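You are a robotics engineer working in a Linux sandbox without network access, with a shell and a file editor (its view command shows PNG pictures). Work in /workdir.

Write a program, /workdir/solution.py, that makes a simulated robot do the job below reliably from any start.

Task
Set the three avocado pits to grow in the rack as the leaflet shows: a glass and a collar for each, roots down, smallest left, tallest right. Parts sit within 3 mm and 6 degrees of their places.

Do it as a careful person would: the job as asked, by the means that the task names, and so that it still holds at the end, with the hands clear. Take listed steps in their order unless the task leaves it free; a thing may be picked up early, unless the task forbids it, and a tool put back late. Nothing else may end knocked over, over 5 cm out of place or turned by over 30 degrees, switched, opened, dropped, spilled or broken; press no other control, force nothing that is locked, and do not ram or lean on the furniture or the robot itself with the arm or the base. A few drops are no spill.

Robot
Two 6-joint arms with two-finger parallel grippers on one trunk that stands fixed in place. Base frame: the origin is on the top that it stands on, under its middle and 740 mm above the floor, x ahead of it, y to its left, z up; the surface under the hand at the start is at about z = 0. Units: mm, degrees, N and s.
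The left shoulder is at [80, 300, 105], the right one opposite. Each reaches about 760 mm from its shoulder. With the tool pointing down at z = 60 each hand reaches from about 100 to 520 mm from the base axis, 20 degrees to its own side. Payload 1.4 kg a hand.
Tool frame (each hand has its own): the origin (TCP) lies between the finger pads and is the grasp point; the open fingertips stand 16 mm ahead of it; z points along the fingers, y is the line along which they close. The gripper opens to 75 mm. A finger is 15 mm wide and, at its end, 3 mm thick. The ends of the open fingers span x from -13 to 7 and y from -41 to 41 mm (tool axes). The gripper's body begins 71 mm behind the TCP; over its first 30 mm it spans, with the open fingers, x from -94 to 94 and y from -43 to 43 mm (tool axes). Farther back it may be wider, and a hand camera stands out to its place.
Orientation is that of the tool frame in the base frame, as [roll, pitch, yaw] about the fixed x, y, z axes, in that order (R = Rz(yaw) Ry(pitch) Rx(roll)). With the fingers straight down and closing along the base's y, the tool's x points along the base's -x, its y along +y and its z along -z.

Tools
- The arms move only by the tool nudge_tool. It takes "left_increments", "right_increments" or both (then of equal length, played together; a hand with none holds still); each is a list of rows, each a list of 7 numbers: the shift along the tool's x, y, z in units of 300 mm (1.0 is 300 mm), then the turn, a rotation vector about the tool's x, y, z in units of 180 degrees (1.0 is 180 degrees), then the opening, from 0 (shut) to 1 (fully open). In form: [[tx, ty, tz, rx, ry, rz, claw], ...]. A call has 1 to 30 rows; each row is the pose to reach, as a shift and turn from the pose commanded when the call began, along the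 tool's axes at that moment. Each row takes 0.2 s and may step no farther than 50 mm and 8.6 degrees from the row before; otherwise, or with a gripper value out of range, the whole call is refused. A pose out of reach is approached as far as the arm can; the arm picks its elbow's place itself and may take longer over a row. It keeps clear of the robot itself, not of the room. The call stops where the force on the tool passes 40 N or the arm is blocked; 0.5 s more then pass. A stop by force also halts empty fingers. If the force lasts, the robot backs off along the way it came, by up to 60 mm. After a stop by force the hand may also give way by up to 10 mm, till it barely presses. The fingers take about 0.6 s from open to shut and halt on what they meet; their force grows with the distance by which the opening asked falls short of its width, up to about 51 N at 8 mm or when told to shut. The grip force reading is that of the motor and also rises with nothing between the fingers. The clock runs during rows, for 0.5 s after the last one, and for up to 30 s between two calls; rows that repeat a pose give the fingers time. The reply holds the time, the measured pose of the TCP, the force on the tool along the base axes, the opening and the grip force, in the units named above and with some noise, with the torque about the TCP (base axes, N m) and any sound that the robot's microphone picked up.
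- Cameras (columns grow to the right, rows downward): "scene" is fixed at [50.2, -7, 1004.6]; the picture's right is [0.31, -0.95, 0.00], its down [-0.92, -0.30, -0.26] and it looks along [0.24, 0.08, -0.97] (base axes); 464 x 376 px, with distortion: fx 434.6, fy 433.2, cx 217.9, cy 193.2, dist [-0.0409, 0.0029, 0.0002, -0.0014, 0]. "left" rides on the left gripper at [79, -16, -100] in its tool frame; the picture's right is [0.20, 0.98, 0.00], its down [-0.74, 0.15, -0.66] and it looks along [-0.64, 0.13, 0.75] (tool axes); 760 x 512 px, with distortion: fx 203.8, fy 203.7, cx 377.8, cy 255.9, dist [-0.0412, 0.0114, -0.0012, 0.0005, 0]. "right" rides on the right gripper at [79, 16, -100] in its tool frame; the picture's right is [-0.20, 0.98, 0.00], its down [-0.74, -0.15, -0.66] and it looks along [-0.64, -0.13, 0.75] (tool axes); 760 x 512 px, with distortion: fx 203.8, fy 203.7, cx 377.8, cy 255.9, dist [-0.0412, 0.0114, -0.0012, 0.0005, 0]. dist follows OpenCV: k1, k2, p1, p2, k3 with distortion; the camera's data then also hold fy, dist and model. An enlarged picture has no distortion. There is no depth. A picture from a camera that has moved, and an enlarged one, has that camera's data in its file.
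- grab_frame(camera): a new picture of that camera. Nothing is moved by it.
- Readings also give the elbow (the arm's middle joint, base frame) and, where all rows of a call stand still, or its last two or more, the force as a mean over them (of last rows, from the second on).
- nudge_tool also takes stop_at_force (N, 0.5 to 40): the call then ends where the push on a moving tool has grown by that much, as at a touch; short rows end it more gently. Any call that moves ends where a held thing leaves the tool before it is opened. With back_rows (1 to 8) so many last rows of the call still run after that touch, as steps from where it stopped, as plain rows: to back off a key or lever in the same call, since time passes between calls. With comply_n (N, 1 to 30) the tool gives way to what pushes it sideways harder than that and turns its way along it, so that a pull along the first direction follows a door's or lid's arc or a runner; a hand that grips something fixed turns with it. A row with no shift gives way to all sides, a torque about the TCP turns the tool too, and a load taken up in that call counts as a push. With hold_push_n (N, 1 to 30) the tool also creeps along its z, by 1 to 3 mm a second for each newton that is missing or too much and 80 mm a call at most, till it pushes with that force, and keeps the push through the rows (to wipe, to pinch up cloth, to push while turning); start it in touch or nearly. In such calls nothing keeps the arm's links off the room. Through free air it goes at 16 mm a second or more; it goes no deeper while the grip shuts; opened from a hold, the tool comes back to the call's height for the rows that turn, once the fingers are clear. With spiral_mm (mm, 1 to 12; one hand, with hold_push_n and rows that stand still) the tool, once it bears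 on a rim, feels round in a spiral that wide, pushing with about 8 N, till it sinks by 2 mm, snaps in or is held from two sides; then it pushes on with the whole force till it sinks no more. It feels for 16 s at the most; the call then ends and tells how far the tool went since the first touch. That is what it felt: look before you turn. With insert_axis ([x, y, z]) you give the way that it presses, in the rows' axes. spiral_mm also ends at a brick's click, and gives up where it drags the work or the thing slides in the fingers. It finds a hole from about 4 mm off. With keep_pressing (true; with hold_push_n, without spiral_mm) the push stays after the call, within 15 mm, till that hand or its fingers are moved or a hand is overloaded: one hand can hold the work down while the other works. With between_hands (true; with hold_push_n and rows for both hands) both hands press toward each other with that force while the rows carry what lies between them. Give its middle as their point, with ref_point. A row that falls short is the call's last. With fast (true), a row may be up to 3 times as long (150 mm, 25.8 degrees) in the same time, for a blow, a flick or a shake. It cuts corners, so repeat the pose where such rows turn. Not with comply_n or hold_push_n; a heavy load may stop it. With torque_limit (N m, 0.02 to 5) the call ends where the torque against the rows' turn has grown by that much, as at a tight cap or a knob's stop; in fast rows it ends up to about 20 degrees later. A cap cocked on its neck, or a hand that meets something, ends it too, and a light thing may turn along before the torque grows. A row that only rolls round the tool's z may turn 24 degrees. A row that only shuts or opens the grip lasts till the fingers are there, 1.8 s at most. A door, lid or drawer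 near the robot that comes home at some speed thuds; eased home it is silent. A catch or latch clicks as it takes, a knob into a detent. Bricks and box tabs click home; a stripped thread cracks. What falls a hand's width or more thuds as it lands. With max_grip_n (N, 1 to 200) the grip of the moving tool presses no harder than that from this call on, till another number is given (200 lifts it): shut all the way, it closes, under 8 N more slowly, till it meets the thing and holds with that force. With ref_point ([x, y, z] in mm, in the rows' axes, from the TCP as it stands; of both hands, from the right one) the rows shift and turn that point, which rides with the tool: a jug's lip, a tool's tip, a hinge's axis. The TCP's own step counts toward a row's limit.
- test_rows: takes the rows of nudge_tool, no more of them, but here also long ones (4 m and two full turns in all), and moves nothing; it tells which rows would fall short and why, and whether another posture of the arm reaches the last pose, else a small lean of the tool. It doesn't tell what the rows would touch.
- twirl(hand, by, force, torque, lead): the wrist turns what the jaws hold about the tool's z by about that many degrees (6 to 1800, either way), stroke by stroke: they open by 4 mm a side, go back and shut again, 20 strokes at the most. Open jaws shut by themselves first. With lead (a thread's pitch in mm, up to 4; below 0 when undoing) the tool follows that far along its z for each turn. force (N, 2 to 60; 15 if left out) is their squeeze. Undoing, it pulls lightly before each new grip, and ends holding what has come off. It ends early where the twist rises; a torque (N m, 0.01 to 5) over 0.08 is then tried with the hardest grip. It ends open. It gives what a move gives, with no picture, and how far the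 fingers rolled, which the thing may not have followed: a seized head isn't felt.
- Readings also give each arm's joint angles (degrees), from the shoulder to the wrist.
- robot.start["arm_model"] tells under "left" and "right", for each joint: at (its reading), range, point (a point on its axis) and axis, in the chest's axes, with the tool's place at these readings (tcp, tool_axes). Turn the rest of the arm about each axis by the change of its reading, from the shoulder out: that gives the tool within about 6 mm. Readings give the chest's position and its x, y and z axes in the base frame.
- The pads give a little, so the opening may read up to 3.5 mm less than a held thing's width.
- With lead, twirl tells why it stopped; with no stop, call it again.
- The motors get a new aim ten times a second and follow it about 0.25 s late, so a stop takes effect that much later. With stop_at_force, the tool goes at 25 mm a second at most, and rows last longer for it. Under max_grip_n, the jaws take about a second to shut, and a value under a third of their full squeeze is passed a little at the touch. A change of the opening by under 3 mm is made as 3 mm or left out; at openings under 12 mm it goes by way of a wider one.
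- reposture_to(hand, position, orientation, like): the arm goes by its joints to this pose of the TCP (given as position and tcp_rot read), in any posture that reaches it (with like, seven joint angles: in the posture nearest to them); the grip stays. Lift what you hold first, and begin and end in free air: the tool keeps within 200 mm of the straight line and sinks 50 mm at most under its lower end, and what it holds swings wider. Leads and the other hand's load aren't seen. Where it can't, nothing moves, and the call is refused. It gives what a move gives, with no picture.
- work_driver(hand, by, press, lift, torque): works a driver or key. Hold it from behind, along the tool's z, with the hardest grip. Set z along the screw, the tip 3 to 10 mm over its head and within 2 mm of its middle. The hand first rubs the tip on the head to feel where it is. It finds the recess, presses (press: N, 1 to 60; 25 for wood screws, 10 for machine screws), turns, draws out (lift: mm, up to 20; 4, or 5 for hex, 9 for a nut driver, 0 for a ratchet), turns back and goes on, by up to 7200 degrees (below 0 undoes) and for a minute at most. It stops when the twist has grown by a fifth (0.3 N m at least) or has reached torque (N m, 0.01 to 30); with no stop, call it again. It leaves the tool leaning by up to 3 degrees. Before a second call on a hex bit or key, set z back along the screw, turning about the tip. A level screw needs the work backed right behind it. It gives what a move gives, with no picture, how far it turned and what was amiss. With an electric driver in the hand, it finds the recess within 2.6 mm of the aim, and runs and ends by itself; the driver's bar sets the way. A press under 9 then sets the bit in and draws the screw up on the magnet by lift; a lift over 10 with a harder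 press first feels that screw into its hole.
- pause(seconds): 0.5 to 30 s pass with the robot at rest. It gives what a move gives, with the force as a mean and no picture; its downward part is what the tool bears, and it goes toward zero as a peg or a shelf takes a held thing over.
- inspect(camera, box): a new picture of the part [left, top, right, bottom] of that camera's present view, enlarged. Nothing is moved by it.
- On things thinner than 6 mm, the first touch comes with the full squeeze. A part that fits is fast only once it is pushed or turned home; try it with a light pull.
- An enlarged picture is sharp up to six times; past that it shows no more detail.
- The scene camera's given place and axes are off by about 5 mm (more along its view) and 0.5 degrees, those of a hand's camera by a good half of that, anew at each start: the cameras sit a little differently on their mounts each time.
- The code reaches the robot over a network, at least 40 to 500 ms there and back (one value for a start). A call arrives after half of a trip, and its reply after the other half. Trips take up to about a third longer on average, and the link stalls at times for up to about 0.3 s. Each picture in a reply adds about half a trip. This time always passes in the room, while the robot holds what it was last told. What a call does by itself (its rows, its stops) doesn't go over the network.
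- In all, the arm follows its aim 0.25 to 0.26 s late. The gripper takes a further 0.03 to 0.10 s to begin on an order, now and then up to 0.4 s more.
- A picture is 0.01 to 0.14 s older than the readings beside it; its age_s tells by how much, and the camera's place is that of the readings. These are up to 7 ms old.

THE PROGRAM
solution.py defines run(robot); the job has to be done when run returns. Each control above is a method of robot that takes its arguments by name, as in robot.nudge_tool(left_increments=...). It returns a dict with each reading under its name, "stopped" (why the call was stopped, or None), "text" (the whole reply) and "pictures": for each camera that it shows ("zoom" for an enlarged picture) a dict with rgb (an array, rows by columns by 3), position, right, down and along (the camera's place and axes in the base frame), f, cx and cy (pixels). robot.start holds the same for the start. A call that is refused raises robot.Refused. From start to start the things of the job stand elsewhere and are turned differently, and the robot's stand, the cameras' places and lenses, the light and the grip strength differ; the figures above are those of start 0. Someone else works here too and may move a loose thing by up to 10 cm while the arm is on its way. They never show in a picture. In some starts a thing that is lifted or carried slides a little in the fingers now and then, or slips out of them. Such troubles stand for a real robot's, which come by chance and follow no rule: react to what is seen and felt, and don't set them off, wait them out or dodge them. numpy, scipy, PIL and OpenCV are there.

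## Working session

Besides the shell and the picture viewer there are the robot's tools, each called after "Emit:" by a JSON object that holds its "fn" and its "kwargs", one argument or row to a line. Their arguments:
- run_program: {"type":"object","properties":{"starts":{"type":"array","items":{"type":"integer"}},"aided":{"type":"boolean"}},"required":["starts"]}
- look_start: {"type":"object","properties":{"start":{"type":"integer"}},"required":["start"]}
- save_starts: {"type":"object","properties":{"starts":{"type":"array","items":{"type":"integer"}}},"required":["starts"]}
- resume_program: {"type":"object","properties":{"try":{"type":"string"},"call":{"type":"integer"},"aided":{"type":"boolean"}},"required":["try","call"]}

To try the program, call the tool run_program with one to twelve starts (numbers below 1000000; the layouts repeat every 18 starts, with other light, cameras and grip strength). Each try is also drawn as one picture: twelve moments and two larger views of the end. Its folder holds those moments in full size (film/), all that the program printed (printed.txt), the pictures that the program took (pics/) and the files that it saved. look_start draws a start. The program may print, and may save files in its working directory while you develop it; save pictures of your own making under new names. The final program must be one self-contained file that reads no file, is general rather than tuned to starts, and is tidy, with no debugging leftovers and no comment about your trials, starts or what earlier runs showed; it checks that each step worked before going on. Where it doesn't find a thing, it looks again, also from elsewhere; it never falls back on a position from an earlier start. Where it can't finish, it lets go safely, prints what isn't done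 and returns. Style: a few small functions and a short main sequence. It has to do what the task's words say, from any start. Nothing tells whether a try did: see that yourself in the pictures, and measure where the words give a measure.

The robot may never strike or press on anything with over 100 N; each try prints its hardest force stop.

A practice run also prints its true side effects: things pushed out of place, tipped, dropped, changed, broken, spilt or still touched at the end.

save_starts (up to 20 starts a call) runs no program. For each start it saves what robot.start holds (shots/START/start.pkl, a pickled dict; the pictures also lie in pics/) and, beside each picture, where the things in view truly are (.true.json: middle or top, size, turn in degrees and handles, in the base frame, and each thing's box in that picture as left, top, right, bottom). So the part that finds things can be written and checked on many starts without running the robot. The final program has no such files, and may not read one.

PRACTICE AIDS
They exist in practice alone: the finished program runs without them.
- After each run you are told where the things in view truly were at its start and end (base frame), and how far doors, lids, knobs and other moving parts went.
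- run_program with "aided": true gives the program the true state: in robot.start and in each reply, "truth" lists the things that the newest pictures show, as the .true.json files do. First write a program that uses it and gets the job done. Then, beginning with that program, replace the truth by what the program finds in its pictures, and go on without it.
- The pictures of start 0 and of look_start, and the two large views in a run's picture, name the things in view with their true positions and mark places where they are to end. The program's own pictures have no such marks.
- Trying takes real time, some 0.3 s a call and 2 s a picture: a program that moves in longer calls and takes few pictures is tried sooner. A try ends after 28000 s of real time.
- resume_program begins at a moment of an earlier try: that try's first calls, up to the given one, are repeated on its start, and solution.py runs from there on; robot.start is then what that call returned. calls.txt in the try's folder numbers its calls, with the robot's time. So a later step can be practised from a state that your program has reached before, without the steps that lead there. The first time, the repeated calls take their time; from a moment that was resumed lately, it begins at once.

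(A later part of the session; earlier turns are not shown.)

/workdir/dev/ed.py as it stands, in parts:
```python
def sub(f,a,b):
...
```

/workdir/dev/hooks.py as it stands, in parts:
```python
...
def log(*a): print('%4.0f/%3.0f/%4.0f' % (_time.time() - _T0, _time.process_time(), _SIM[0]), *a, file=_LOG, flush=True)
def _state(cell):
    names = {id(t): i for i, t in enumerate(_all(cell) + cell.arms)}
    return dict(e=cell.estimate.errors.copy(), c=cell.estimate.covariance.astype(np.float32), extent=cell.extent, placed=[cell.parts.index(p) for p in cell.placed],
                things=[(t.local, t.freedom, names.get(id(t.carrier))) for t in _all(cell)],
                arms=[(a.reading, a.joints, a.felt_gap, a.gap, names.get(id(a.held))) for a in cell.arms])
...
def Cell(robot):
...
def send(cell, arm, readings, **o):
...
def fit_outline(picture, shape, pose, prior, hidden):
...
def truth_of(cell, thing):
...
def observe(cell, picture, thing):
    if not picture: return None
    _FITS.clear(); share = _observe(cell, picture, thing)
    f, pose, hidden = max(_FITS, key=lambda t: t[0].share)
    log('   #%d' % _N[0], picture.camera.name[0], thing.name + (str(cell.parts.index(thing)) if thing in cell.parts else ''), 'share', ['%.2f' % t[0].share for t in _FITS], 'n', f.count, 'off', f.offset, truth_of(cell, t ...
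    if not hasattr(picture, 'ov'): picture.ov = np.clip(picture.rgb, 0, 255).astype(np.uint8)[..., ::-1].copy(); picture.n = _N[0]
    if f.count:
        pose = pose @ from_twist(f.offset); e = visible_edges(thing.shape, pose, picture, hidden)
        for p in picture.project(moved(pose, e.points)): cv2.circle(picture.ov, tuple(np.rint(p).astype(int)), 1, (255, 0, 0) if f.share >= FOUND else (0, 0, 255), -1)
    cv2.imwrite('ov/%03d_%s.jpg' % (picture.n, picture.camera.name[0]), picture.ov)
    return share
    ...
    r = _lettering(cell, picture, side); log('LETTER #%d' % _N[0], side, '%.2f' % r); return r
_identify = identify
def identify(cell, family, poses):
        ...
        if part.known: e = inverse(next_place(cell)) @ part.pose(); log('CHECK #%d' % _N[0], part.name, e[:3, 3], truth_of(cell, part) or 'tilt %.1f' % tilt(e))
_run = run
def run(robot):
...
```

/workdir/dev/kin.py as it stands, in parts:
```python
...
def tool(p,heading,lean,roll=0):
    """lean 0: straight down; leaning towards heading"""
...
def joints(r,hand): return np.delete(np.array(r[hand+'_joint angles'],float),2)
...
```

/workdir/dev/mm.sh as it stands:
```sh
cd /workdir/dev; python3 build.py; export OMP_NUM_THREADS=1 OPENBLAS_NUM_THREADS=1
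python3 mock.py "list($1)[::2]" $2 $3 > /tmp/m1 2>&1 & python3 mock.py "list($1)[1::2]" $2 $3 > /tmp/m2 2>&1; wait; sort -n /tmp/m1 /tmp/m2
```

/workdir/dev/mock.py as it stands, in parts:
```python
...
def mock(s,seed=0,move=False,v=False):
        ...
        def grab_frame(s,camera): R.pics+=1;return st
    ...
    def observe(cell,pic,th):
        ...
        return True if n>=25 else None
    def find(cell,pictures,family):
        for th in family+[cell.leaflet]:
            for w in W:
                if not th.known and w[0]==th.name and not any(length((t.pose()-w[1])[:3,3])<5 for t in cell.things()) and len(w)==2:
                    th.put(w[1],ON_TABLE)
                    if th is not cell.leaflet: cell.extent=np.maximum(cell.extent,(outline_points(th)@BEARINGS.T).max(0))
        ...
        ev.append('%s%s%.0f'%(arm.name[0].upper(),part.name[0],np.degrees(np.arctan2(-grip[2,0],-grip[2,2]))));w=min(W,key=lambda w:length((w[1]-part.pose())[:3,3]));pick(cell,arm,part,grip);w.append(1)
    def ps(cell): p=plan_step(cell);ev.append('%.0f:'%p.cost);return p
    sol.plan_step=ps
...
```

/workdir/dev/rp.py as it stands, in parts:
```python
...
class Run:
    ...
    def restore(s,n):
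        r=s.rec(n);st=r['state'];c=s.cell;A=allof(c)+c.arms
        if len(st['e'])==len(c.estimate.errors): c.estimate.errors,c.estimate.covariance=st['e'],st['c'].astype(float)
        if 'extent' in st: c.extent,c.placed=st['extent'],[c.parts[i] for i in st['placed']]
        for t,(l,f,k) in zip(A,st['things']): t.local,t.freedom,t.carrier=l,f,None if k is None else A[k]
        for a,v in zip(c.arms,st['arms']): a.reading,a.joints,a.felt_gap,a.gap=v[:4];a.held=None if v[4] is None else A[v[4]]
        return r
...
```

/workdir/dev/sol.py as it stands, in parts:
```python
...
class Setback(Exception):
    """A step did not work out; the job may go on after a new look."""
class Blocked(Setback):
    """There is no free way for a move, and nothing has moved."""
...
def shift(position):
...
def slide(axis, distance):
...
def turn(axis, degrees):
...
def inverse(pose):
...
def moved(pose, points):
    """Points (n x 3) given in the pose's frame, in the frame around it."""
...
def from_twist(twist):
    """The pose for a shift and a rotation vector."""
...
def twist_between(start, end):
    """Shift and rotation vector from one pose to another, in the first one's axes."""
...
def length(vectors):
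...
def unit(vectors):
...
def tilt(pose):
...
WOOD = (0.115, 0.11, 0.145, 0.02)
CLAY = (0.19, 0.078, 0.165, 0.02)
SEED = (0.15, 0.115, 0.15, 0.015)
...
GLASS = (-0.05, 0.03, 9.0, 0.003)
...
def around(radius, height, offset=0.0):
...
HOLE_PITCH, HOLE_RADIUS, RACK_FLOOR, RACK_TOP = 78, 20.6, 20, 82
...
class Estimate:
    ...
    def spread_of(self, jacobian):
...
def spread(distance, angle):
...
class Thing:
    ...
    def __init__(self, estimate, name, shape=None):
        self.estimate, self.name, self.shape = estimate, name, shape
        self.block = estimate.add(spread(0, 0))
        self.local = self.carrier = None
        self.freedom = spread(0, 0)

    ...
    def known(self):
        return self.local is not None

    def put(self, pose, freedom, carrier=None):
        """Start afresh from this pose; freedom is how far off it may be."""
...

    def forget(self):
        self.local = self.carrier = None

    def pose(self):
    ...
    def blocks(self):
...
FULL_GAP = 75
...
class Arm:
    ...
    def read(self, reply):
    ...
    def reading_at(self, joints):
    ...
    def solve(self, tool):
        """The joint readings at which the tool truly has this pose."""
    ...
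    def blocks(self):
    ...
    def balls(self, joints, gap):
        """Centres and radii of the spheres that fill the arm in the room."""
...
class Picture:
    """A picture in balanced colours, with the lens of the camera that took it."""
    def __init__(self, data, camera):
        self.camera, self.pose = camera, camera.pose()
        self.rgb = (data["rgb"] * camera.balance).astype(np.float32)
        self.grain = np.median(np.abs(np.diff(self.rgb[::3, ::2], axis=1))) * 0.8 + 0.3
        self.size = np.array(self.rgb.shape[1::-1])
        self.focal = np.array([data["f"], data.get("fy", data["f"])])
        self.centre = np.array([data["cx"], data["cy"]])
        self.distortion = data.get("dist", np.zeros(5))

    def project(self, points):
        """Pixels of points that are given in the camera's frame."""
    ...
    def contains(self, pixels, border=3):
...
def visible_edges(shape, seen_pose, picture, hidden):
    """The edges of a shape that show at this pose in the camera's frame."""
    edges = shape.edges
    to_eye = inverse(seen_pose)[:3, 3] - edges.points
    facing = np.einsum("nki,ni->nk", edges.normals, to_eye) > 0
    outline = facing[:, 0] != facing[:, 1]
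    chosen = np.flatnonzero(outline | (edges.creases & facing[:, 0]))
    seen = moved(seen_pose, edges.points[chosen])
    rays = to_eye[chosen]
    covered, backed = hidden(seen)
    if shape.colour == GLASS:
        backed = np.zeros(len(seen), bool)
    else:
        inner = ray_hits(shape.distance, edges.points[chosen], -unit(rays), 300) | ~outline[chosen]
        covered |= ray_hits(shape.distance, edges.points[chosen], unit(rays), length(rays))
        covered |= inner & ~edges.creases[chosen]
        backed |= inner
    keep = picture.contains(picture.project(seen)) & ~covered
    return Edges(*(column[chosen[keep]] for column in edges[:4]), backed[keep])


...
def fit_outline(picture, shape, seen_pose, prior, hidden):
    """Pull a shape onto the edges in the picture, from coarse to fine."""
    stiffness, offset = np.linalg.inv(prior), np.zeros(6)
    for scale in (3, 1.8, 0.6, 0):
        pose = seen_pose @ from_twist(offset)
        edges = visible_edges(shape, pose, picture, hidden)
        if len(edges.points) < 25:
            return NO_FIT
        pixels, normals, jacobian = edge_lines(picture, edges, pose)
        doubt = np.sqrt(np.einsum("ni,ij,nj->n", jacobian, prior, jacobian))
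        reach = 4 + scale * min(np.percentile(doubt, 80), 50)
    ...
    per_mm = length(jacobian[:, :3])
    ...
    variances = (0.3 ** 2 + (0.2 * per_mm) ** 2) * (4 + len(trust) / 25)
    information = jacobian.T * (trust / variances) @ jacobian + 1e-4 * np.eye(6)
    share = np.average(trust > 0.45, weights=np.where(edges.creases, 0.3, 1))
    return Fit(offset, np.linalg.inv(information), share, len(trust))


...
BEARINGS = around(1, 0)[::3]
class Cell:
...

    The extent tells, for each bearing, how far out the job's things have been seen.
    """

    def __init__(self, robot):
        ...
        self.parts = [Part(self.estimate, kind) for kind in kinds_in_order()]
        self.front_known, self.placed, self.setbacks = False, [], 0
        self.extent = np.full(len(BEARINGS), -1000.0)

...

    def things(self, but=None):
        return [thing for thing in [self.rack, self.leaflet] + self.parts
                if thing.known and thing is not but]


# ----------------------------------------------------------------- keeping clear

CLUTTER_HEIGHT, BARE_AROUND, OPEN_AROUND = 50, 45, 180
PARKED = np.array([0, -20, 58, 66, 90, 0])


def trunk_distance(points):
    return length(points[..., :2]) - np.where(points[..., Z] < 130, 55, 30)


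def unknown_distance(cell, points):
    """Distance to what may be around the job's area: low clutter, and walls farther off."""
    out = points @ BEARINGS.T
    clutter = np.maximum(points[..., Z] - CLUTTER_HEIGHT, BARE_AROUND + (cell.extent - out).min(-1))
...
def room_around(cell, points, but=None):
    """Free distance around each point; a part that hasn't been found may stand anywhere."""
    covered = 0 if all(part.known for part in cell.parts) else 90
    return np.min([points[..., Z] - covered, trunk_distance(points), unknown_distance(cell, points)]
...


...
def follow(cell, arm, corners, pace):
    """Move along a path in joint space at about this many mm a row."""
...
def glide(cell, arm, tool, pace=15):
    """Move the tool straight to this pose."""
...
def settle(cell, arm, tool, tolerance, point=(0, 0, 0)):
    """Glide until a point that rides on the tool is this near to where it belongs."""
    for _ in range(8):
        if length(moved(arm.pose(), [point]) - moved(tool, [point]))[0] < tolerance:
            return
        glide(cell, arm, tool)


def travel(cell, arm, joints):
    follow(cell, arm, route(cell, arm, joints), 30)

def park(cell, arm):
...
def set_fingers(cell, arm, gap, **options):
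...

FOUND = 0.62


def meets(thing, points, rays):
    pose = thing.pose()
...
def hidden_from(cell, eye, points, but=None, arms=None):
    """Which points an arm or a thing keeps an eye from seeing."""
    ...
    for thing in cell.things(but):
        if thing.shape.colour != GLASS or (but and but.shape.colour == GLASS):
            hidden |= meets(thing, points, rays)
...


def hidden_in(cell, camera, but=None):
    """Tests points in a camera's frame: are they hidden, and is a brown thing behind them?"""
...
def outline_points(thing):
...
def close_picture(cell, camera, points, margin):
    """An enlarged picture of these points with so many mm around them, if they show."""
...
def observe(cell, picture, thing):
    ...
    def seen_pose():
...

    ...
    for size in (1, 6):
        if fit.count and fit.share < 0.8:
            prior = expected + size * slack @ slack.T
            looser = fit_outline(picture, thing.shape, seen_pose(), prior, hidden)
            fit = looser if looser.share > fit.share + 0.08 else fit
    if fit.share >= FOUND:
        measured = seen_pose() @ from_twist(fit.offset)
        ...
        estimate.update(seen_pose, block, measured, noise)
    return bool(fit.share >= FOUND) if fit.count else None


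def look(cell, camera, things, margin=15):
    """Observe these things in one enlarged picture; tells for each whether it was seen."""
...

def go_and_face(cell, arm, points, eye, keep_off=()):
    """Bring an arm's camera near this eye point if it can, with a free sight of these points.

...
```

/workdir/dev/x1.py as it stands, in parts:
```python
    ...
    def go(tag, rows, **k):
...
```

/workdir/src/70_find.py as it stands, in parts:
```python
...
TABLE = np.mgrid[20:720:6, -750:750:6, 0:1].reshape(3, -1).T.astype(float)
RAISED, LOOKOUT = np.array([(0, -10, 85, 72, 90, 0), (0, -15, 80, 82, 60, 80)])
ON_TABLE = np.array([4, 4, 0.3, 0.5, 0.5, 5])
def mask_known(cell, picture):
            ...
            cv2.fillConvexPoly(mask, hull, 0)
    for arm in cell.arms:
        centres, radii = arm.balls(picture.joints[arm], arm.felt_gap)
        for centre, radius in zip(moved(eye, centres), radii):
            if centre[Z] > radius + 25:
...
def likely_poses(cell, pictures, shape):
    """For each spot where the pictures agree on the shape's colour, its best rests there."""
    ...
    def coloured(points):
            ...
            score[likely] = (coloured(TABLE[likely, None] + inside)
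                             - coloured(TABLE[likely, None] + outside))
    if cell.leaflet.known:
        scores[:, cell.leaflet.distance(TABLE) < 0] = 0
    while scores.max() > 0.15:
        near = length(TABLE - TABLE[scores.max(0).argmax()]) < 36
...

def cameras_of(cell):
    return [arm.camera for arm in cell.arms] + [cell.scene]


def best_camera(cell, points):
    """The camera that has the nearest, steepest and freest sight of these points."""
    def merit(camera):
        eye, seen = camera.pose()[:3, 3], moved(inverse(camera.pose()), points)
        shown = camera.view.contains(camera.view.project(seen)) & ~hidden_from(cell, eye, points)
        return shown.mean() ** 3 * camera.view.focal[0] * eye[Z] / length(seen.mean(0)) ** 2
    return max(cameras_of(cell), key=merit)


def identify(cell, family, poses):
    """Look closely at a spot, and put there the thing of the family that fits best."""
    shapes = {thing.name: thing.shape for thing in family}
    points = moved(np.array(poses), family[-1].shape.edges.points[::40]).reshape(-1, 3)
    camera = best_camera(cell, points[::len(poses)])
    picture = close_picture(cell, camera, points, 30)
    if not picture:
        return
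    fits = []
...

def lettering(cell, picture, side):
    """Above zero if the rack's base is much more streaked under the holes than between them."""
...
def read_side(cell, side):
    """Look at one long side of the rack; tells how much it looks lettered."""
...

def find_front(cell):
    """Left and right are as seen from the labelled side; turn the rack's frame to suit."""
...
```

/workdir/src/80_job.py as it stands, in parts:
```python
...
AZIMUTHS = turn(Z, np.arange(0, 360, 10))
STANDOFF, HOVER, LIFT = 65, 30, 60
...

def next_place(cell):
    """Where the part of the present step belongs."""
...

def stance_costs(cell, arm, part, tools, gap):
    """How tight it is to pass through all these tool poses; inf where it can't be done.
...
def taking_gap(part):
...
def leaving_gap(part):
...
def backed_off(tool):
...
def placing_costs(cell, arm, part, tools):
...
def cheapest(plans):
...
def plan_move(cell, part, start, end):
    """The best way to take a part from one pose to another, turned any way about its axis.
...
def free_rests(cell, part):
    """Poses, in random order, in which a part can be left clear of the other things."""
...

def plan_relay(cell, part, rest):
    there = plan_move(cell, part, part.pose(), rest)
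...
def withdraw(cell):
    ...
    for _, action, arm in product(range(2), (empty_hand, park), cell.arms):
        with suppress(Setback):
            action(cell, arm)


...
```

View /workdir/view/a.png

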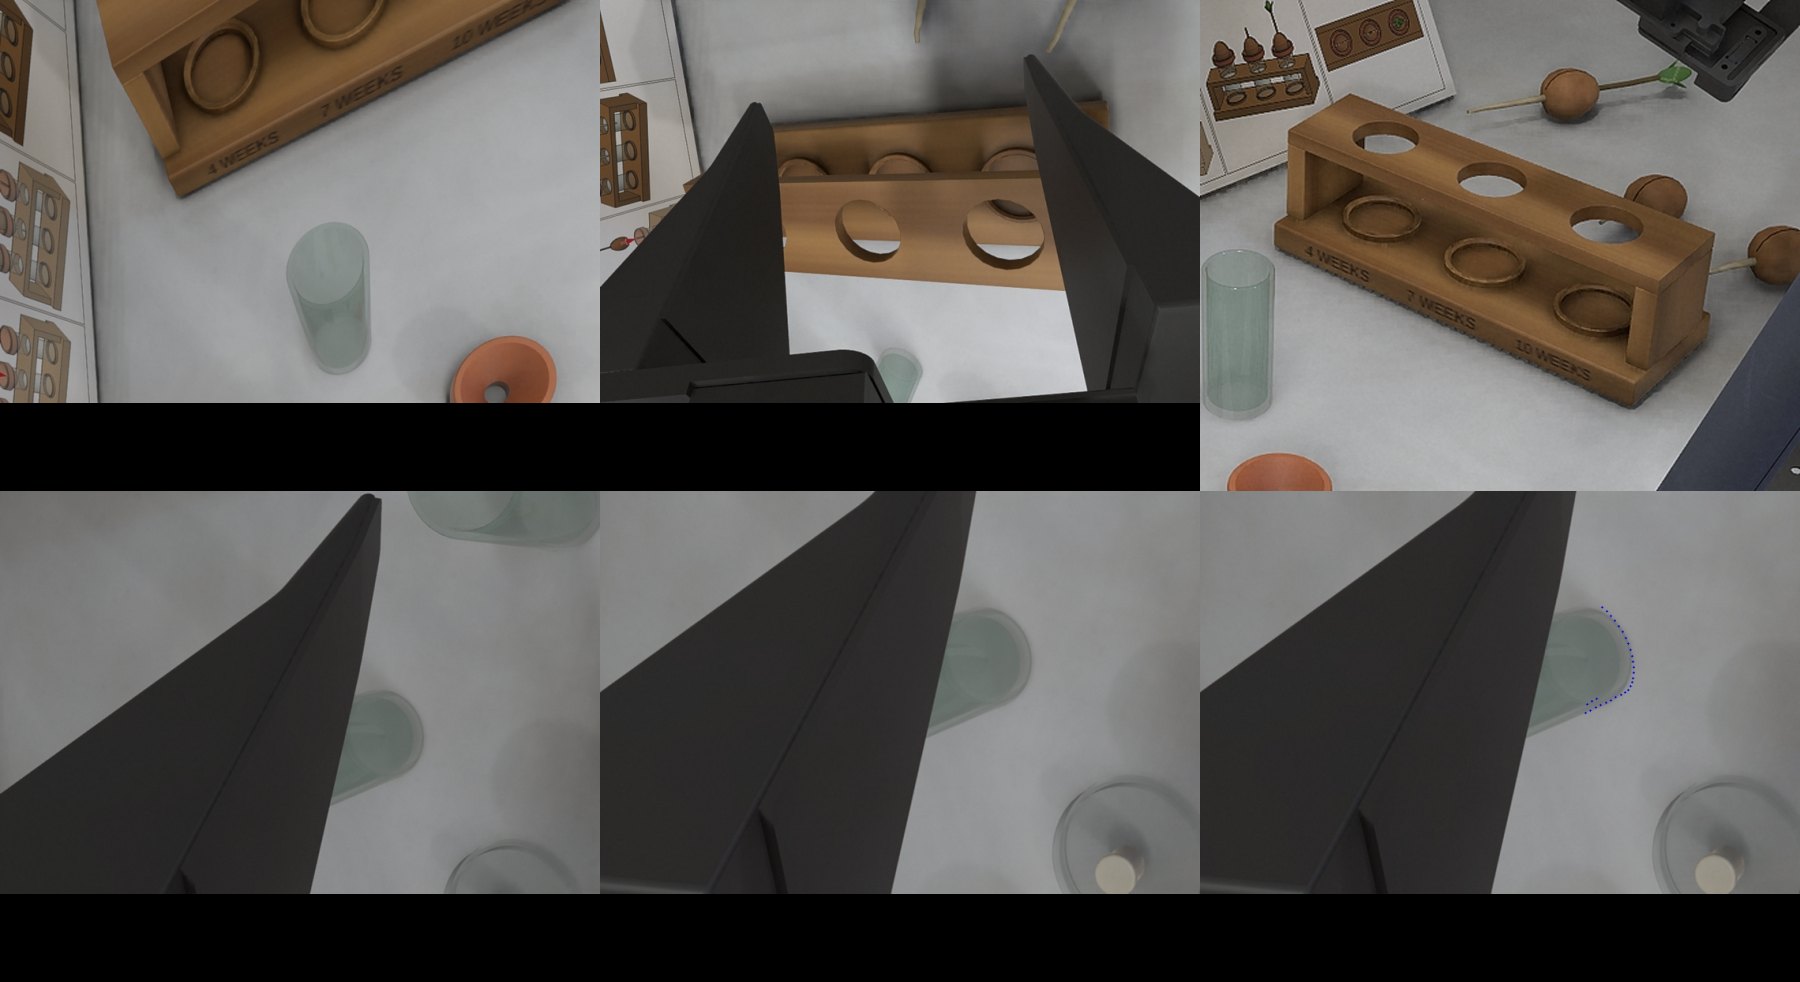

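```bash
cd /workdir/dev && python3 - <<'E'
from ed import sub
# ---- things
sub('30','''        self.local = self.carrier = None
        self.freedom''','''        self.local = self.carrier = self.last_seen = None
        self.freedom''')
sub('30','return self.local is not None\n','return self.local is not None and getattr(self.carrier, "known", True)\n')
sub('30','''    def forget(self):
''','''    def forget(self):
        self.last_seen = self.pose()[:3, 3] * (1, 1, 0)
''')
# ---- pictures
sub('40','''    keep = picture.contains(picture.project(seen)) & ~covered
''','''    keep = np.flatnonzero(picture.contains(picture.project(seen)) & ~covered)
    spots = np.rint(unit(seen[keep]) * length(seen_pose[:3, 3]) / 2)
    keep = keep[np.unique(spots, axis=0, return_index=True)[1]]
''')
sub('40','''    information = jacobian.T * (trust / variances) @ jacobian + 1e-4 * np.eye(6)
''','''    weighted = jacobian.T * trust / variances
    noise = np.linalg.inv(weighted @ jacobian + 1e-4 * np.eye(6))
    if_thicker = noise @ weighted @ (0.3 + 0.2 * per_mm)
''')
sub('40','np.linalg.inv(information), share','noise + np.outer(if_thicker, if_thicker), share')
# ---- cell
sub('50','''        self.front_known, self.placed, self.setbacks = False, [], 0
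''','''        self.placed, self.heading, self.setbacks = {}, None, 0
''')
sub('50','''    The extent tells, for each bearing, how far out the job's things have been seen.
''','''    placed: the part for each step that is done. heading: the way along the rack from left
    to right. extent: for each bearing, how far out the job's things have been seen.
''')
sub('50','''                if thing.known and thing is not but]
''','''                if thing.known and thing is not but]

    def lost(self):
        return [thing for thing in [self.rack] + self.parts if not thing.known]

    def lose(self, thing):
        thing.forget()
        self.placed = {step: part for step, part in self.placed.items() if part is not thing}

    def open_steps(self):
        return [step for step in range(len(self.parts)) if step not in self.placed]

    def place(self, step):
        """Where the part of this step belongs."""
        return self.rack.pose() @ shift((HOLE_PITCH * (step % 3 - 1), 0, self.parts[step].kind.seat))
''')
sub('50','''a part that hasn't been found may stand anywhere."""
    covered = 0 if all(part.known for part in cell.parts) else 90''','''a thing that hasn't been found may stand anywhere."""
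    covered = 130 if cell.lost() else 0''')
sub('50','''    """Glide until a point that rides on the tool is this near to where it belongs."""
    for _ in range(8):
        if length(moved(arm.pose(), [point]) - moved(tool, [point]))[0] < tolerance:
            return
        glide(cell, arm, tool)''','''    """Glide until a point that rides on the tool is this near to where it belongs.

    Each move ends a little at random, so a small tolerance takes many.
    """
    for attempt in range(25):
        if length((moved(arm.pose(), [point]) - moved(tool, [point])) / tolerance)[0] < 1:
            return
        way = twist_between(arm.pose(), tool) * (0.7 if attempt else 1)
        glide(cell, arm, arm.pose() @ from_twist(way))''')
# ---- looking
sub('60','''FOUND = 0.62


''','')
sub('60','(but and but.shape.colour == GLASS)','(but and but.shape.colour != SEED)')
sub('60','''        if fit.count and fit.share < 0.8:''','''        if fit.count and fit.share < 0.85:''')
sub('60','''            fit = looser if looser.share > fit.share + 0.08 else fit
    if fit.share >= FOUND:''','''            fit = looser if looser.share > fit.share + 0.05 + 12 / fit.count else fit
    found = bool(fit.share > (0.78 if thing is cell.rack else 0.62))
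    if found:''')
sub('60','return bool(fit.share >= FOUND) if','return found if')
sub('dev/hooks.py','f.share >= FOUND','share')
sub('60','''def go_and_face(''','''def cameras_of(cell):
    return [arm.camera for arm in cell.arms] + [cell.scene]


def look_all_round(cell, things):
    """Look with every camera; tells for each thing whether most that could saw it."""
    answers = zip(*[look(cell, camera, things) for camera in cameras_of(cell)])
    return [seen.count(True) >= seen.count(False) if set(seen) != {None} else None
            for seen in answers]


def keep_track(cell):
    """Make sure that nothing on the table has been moved."""
    things = [thing for thing in cell.things(but=cell.leaflet) if not thing.carrier]
    for thing, seen in zip(things, look(cell, cell.scene, things)):
        if not seen and look_all_round(cell, [thing]) == [False]:
            cell.lose(thing)
            raise Setback(f"the {thing.name} isn't where it was")


def go_and_face(''')

s=open('../src/70_find.py').read()
a=s.index('def cameras_of');b=s.index('def lettering')
s=s[:a]+'''def best_cameras(cell, points):
    """The two cameras that have the nearest, steepest and freest sight of these points."""
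    def merit(camera):
        eye, seen = camera.pose()[:3, 3], moved(inverse(camera.pose()), points)
        shown = camera.view.contains(camera.view.project(seen)) & ~hidden_from(cell, eye, points)
        return shown.mean() ** 3 * camera.view.focal[0] * eye[Z] / length(seen.mean(0)) ** 2
    return sorted(cameras_of(cell), key=merit)[:0:-1]


def evidence_for(cell, picture, shape, pose):
    """How many more pieces of outline speak for a shape near this pose than against it."""
    camera, axes = picture.camera, np.kron(np.eye(2), pose[:3, :3])
    jacobian = cell.estimate.jacobian(lambda: inverse(camera.pose()) @ pose, camera.blocks())
    prior = cell.estimate.spread_of(jacobian) + axes.T * (1.5 * ON_TABLE) ** 2 @ axes
    fit = fit_outline(picture, shape, inverse(camera.pose()) @ pose, prior, hidden_in(cell, camera))
    return fit.count * (fit.share - 2 * (1 - fit.share))


def identify(cell, things, poses, carrier=None):
    """Look closely at a spot, and put there the one of these things that fits, if one does."""
    points = moved(np.array(poses), things[-1].shape.edges.points[::40]).reshape(-1, 3)
    pictures = [picture for camera in best_cameras(cell, points[::len(poses)])
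                if (picture := close_picture(cell, camera, points, 30))]
    guesses = list(product({thing.name: thing for thing in things}.values(), poses))
    evidence = [sum(evidence_for(cell, picture, thing.shape, pose) for picture in pictures)
                for thing, pose in guesses]
    if max(evidence) > 40:
        thing, pose = guesses[np.argmax(evidence)]
        thing.put(pose, ON_TABLE, carrier)
        if any([observe(cell, picture, thing) for picture in pictures]):
            cell.extent = np.maximum(cell.extent, (outline_points(thing) @ BEARINGS.T).max(0))
        else:
            thing.forget()


def find(cell, pictures, colour):
    """Seek the lost things of a colour on the table, and then in their places in the rack."""
    def lost():
        return [thing for thing in cell.lost() if thing.shape.colour == colour]
    for poses in islice(likely_poses(cell, pictures, lost()[0].shape), len(lost()) + 2):
        if lost():
            identify(cell, lost(), poses)
    if cell.heading is not None and cell.rack.known:
        for step in cell.open_steps():
            if lost() and cell.parts[step].shape.colour == colour:
                identify(cell, lost(), [cell.place(step)], cell.rack)


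def overview(cell, camera):
    """A wide picture, with the camera's place checked against the rack."""
    if cell.rack.known and look(cell, camera, [cell.rack], 50) == [False]:
        keep_track(cell)
    picture = Picture(cell.robot.grab_frame(camera=camera.name)["pictures"][camera.name], camera)
    picture.arm_balls = [arm.balls(arm.joints, arm.felt_gap) for arm in cell.arms]
    return picture


def first_look(cell):
    """Raise both hands, and find the rack and the leaflet."""
    for swing in (0, -20, 20):
        for arm in cell.arms:
            follow(cell, arm, np.array([arm.joints, RAISED, (swing, *LOOKOUT[1:])]), 30)
        if not cell.rack.known:
            find(cell, [overview(cell, camera) for camera in cameras_of(cell)], WOOD)
        if cell.rack.known:
            pictures = [overview(cell, camera) for camera in cameras_of(cell)]
            for poses in likely_poses(cell, pictures, cell.leaflet.shape):
                cell.leaflet.put(poses[0], ON_TABLE)
                return
    raise Setback("the rack and its leaflet aren't to be seen")


def search(cell):
    """Look over the table, from ever other places, until all things are found."""
    pictures = []
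    for scatter in (10, 60, 100, 100, 140):
        for arm in cell.arms:
            target = cell.lost()[0].last_seen
            if target is None:
                target = cell.rack.pose()[:3, 3] + (0, 170 * arm.side, 0)
            target = target + cell.random.normal(0, scatter, 3) * (1, 1, 0)
            eye = 0.8 * target + 0.2 * arm.foot[:3, 3] + cell.random.normal((0, 0, 380), scatter)
            go_and_face(cell, arm, target + around(150, 20)[::4], eye)
        pictures += [overview(cell, camera) for camera in cameras_of(cell)]
        for colour in (WOOD, SEED, CLAY, GLASS):
            wanted = any(thing.shape.colour == colour for thing in cell.lost())
            if wanted and (cell.rack.known or colour == WOOD):
                find(cell, pictures[-6:], colour)
                keep_heading(cell)
        if not cell.lost():
            return
    raise Setback(f"the {cell.lost()[0].name} isn't to be seen")


def keep_heading(cell):
    """The rack's outline is the same both ways round; turn its frame to the known heading."""
    if cell.heading is not None and cell.rack.known and cell.heading @ cell.rack.pose()[:3, X] < 0:
        cell.rack.local = cell.rack.local @ turn(Z, 180)


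'''+s[b:]
a=s.index('def find_front')
s=s[:a]+'''def find_heading(cell):
    """Left and right are as seen from the rack's labelled side."""
    evidence = 0
    for _ in range(3):
        evidence += read_side(cell, -1) - read_side(cell, 1)
        if abs(evidence) > 1:
            cell.heading = np.sign(evidence) * cell.rack.pose()[:3, X]
            keep_heading(cell)
            return
        keep_track(cell)
    raise Setback("the rack's labels aren't to be seen")


def find_all(cell):
    if not cell.leaflet.known:
        first_look(cell)
    if cell.lost():
        search(cell)
    if cell.heading is None:
        find_heading(cell)
    keep_track(cell)


'''
s=s.replace('''    for arm in cell.arms:
        centres, radii = arm.balls(picture.joints[arm], arm.felt_gap)
''','''    for centres, radii in picture.arm_balls:
''')
s=s.replace('''                             - coloured(TABLE[likely, None] + outside))
''','''                             - coloured(TABLE[likely, None] + outside))
        if tilt(rest) > tilt(shape.rests[0]) + 45:
            score *= 0.75
''')
open('../src/70_find.py','w').write(s)
sub('40','''np.zeros(5))
''','''np.zeros(5))
        self.arm_balls = []
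''')

s=open('../src/80_job.py').read()
a=s.index('def next_place');b=s.index('def stance_costs')
s=s[:a]+s[b:]
a=s.index('def plan_relay')
s=s[:a]+'''def plan_relay(cell, part, rest, place):
    there = plan_move(cell, part, grip_frame(part), rest)
    return there._replace(cost=there.cost + plan_move(cell, part, rest, place).cost, rest=rest)


def grip_frame(part):
    """The frame for a part's grips; a pit in its collar is taken level, just over the rim."""
    if part.carrier and part.kind.drop:
        return shift(part.pose()[:3, 3] + (0, 0, part.kind.drop + 2))
    return part.pose()


def plan_step(cell, step):
    """How to bring a part to its place or, failing that, to where it can be retaken."""
    kind, place = cell.parts[step].kind, cell.place(step)
    parts = [part for part in cell.parts if part.kind is kind and part not in cell.placed.values()]
    parts = [part for part in parts if part.carrier] or parts
    plan = cheapest(plan_move(cell, part, grip_frame(part), place) for part in parts)
    if plan.cost == np.inf:
        plan = cheapest([plan] + [plan_relay(cell, part, rest, place) for part in parts
                                  for rest in islice(free_rests(cell, part), 30)])
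    if plan.cost == np.inf:
        cell.lose(plan.part)
        raise Setback(f"no grip takes the {kind.name} to its place")
    return plan


# ---------------------------------------------------------- picking and placing

IN_HAND, SEATED = np.array([2, 1, 2, 3, 4, 3]), spread(1, 3)


def pick(cell, arm, part, grip):
    """Look, close in, look again, grip the part and lift it."""
    park(cell, cell.other(arm))
    arm.gap = taking_gap(part)
    travel(cell, arm, arm.solve(grip_frame(part) @ grip @ slide(Z, -STANDOFF)))
    keep_track(cell)
    for short, tolerance in ((35, 3), (6, 1.5)):
        if not (look(cell, arm.camera, [part])[0] or look_all_round(cell, [part])[0]):
            cell.lose(part)
            raise Setback(f"the {part.name} isn't where it was")
        settle(cell, arm, grip_frame(part) @ grip @ slide(Z, -short), tolerance)
    settle(cell, arm, grip_frame(part) @ grip, 1)
    set_fingers(cell, arm, 0, max_grip_n=part.kind.force)
    lift = part.kind.depth + HOVER if part.carrier else LIFT
    off_centre = (inverse(arm.pose()) @ grip_frame(part) @ grip)[Y, 3]
    part.put(shift(-off_centre * arm.pose()[:3, Y]) @ part.pose(), IN_HAND, arm)
    arm.held = part
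    check_hold(cell, arm)
    glide(cell, arm, slide(Z, lift) @ arm.pose())
    check_hold(cell, arm)
    look_all_round(cell, [part])


def check_hold(cell, arm):
    part = arm.held
    if part and abs(arm.felt_gap - part.kind.width + 1) > 6:
        arm.held = None
        cell.lose(part)
        raise Setback(f"the {part.name} isn't in the fingers")


def tool_for(arm, pose, height=0):
    """The tool pose that brings the held part so high over this pose."""
    return slide(Z, height) @ pose @ inverse(arm.held.pose()) @ arm.pose()


def held_costs(cell, arm, pose):
    """How tight it is to bring the held part to this pose, for each turn about its axis."""
    return placing_costs(cell, arm, arm.held, tool_for(arm, pose @ AZIMUTHS, 2))


def carry_over(cell, arm, pose):
    """Carry the held part over a pose; tells how it is turned about its axis there."""
    costs = held_costs(cell, arm, pose)
    if costs.min() == np.inf:
        raise Blocked(f"the {arm.held.name} can't be placed as it is held")
    azimuth = AZIMUTHS[np.argmin(costs)]
    travel(cell, arm, arm.solve(tool_for(arm, pose @ azimuth, arm.held.kind.depth + HOVER)))
    check_hold(cell, arm)
    return azimuth


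def watch_from_side(cell, arm, seated):
    """Bring the other arm's camera to where it sees across the fingers that place a part."""
    other, part = cell.other(arm), arm.held
    points = moved(slide(Z, -HOVER) @ part.pose(), part.shape.balls[:, :3])
    across = unit(seated[:3, Y] * (1, 1, 0))
    across *= np.sign(across @ (other.foot - seated)[:3, 3])
    eye = points.mean(0) + 250 * across + (0, 0, 100)
    go_and_face(cell, other, points, eye, arm.solve(np.array([seated, backed_off(seated)])))


def put_in(cell, arm, step):
    """Carry the held part over its place, line it up by sight, lower it and let it go."""
    part, kind = arm.held, arm.held.kind
    under = cell.placed[step - 3] if kind.drop else cell.rack
    azimuth = carry_over(cell, arm, cell.place(step))

    def seat():
        pose = cell.place(step)
        if kind.drop:
            pose[:2, 3] = moved(under.pose(), [(0, 0, 15)])[0, :2]
        return pose @ azimuth

    def line_up(height, tolerance, reach):
        """Hold the part so high over its seat, truest at this reach below its origin."""
        check_hold(cell, arm)
        if not all(look_all_round(cell, [under, part])):
            keep_track(cell)
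            raise Setback(f"the {part.name} and the {under.name} don't show as expected")
        point = moved(inverse(arm.pose()) @ part.pose(), [(0, 0, -reach)])[0]
        settle(cell, arm, tool_for(arm, seat(), height), (tolerance, tolerance, 1.5), point)

    watch_from_side(cell, arm, tool_for(arm, seat()))
    if under is not cell.rack:
        look_all_round(cell, [cell.rack])
    line_up(kind.depth + 8, 1.5, 0)
    if kind.drop:
        line_up(kind.depth + 3, 1.2, kind.depth)
        lower(cell, arm, tool_for(arm, seat(), kind.drop + 5))
        line_up(kind.drop, 0.4, 0)
    else:
        line_up(kind.depth + 3, 0.5, 0)
        lower(cell, arm, tool_for(arm, seat(), -2))
    let_go(cell, arm, seat(), SEATED, cell.rack)


def put_down(cell, arm, rest):
    """Leave the held part on the table."""
    rest = rest @ carry_over(cell, arm, rest)
    look_all_round(cell, [arm.held])
    lower(cell, arm, tool_for(arm, rest, -1))
    let_go(cell, arm, rest, ON_TABLE)


def lower(cell, arm, tool):
    """Go down slowly, and come back up if something is in the way."""
    start = arm.pose()
    way = twist_between(start, tool)
    shares = np.linspace(0, 1, min(int(length(way) / 4), 28) + 2)[1:]
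    line = start @ from_twist(np.outer(shares, way))
    send(cell, arm, arm.reading_at(arm.solve(line)), stop_at_force=18)
    check_hold(cell, arm)
    if arm.pose()[Z, 3] - tool[Z, 3] > 7:
        glide(cell, arm, slide(Z, HOVER) @ start)
        raise Setback(f"the {arm.held.name} doesn't go in")


def let_go(cell, arm, pose, freedom, carrier=None):
    part, arm.held = arm.held, None
    part.put(pose, freedom, carrier)
    set_fingers(cell, arm, leaving_gap(part))
    glide(cell, arm, backed_off(arm.pose()))


def sits_in_place(cell, part, step):
    """Whether a part is seen to sit in its place; in doubt, look from elsewhere."""
    points = moved(cell.place(step), part.shape.balls[:, :3]) + (0, 0, 30)
    for arm in (None, *cell.arms):
        if arm:
            towards = unit((arm.foot - cell.place(step))[:3, 3] * (1, 1, 0))
            go_and_face(cell, arm, points, points.mean(0) + 200 * towards + (0, 0, 80))
        seen = look_all_round(cell, [cell.rack, part])[1]
        error = inverse(cell.place(step)) @ part.pose()
        if seen and length(error[:3, 3]) < 2.3 and tilt(error) < 4.5:
            return True
    if not seen:
        cell.lose(part)
    return False


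# ---------------------------------------------------------------------- the job

def bring_part(cell, step):
    """Bring a part to this step's place and tell which, or bring one a stage nearer."""
    for arm in cell.arms:
        if arm.held:
            park(cell, cell.other(arm))
            part = arm.held
            break
    else:
        _, arm, part, grip, rest = plan_step(cell, step)
        pick(cell, arm, part, grip)
        if rest is not None:
            put_down(cell, arm, rest)
            return None
    put_in(cell, arm, step)
    return part


def do_step(cell, step):
    there = [part for part in cell.parts if part.kind is cell.parts[step].kind
             and length((part.pose() - cell.place(step))[:3, 3]) < 3 and tilt(part.pose()) < 4.5]
    part = there[0] if there else bring_part(cell, step)
    if part:
        if not sits_in_place(cell, part, step):
            raise Setback(f"the {part.name} doesn't sit in its place")
        cell.placed[step], cell.setbacks = part, 0


def empty_hand(cell, arm):
    """Leave what the hand holds on the table, open it and raise it."""
    check_hold(cell, arm)
    if arm.held and not cell.lost():
        rests = islice(free_rests(cell, arm.held), 60)
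        put_down(cell, arm, min(rests, key=lambda rest: held_costs(cell, arm, rest).min()))
    if not arm.held and not arm.gap:
        set_fingers(cell, arm, FULL_GAP)
    for _ in range(int((165 - arm.pose()[Z, 3]) / 30)):
        glide(cell, arm, slide(Z, 30) @ arm.pose())


def withdraw(cell):
    """Leave both hands empty and parked, as far as that can be done."""
    for _, action, arm in product(range(2), (empty_hand, park), cell.arms):
        with suppress(Setback):
            action(cell, arm)


def run(robot):
    cell = Cell(robot)
    for _ in range(50):
        try:
            find_all(cell)
            do_step(cell, cell.open_steps()[0])
        except Setback as setback:
            print(f"Setback: {setback}.")
            cell.setbacks += 1
            withdraw(cell)
        if not cell.open_steps() or cell.setbacks > 6:
            break
    withdraw(cell)
    missing = [cell.parts[step].name for step in cell.open_steps()]
    print("Not in place: " + ", ".join(missing) if missing else "All parts are in place.")
'''
s=s.replace('''< 3 and tilt(part.pose()) < 4.5]''','''< 2.3 and tilt(part.pose()) < 4.5]''')
s=s.replace('''    check_hold(cell, arm)
    if arm.held and not cell.lost():''','''    with suppress(Setback):
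        check_hold(cell, arm)
    if arm.held and not cell.lost():''')
open('../src/80_job.py','w').write(s)

# ---- dev
s=open('hooks.py').read()
a=s.index('_identify = identify');b=s.index('_run = run')
s=s[:a]+'''_identify = identify; _evidence = evidence_for; _EV = []
def evidence_for(*a): _EV.append(_evidence(*a)); return _EV[-1]
def identify(cell, things, poses, carrier=None):
    _EV.clear(); _identify(cell, things, poses, carrier); got = [t for t in things if t.known]
    ev = np.reshape(_EV, (len({t.name for t in things}), len(poses), -1)).sum(-1).max(1)
    log('IDENT #%d' % _N[0], poses[0][:2, 3], len(poses), ev.round(), got[0].name + ' tilt %.0f' % tilt(got[0].pose()) if got else 'rejected ' + things[0].name)
_do_step = do_step
def do_step(cell, step):
    P = cell.rack.pose(); log('STEP #%d' % _N[0], step, 'rack', P[:2, 3], round(np.degrees(np.arctan2(P[1, 0], P[0, 0])), 1)); _do_step(cell, step)
_pick = pick
def pick(cell, arm, part, grip):
    log('PICK #%d' % _N[0], arm.name, part.name, 'lean %.0f' % np.degrees(np.arctan2(-grip[2, 0], -grip[2, 2])), part.pose()[:3, 3]); _pick(cell, arm, part, grip)
_sits = sits_in_place
def sits_in_place(cell, part, step):
    r = _sits(cell, part, step)
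    if part.known: e = inverse(cell.place(step)) @ part.pose(); log('CHECK #%d' % _N[0], part.name, r, e[:3, 3], truth_of(cell, part) or 'tilt %.1f' % tilt(e))
    return r
'''+s[b:]
s=s.replace("placed=[cell.parts.index(p) for p in cell.placed]","placed={k: cell.parts.index(p) for k, p in cell.placed.items()}, heading=cell.heading")
open('hooks.py','w').write(s)
sub('dev/rp.py',"c.extent,c.placed=st['extent'],[c.parts[i] for i in st['placed']]","c.extent=st['extent']\n        if 'heading' in st: c.heading,c.placed=st['heading'],{k:c.parts[i] for k,i in st['placed'].items()}")
sub('dev/mock.py','''    def find(cell,pictures,family):
        for th in family+[cell.leaflet]:''','''    def find(cell,pictures,colour):
        for th in [t for t in cell.lost() if t.shape.colour==colour]+[cell.leaflet]:''')
sub('dev/mock.py','def ps(cell): p=plan_step(cell)','def ps(cell,k): p=plan_step(cell,k)')
E
bash mm.sh '[5,7]'; python3 build.py hooks
```

```text
5 OK 154c 232p 1378r 26s 1 let_go 6 24:Rs75 42:Rb105 DOWN 21:Lb75 41:Rl105 DOWN 22:Ll75
7 OK 166c 228p 1474r 30s 0 let_go 8 47:Rs90 DOWN 22:Rs75 41:Rb90 DOWN 22:Rb75 43:Rl90 DOWN 23:Rl67
```

```bash
cd /workdir && ls && wc -l src/*.py solution.py
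```

```text
dev
pics
runs
shots
solution.py
src
start0
view
    30 src/00_head.py
    61 src/10_pose.py
   186 src/20_shape.py
   248 src/30_arm.py
   192 src/40_pic.py
   216 src/50_cell.py
   147 src/60_look.py
   220 src/70_find.py
   314 src/80_job.py
  1705 solution.py
  3319 total
```

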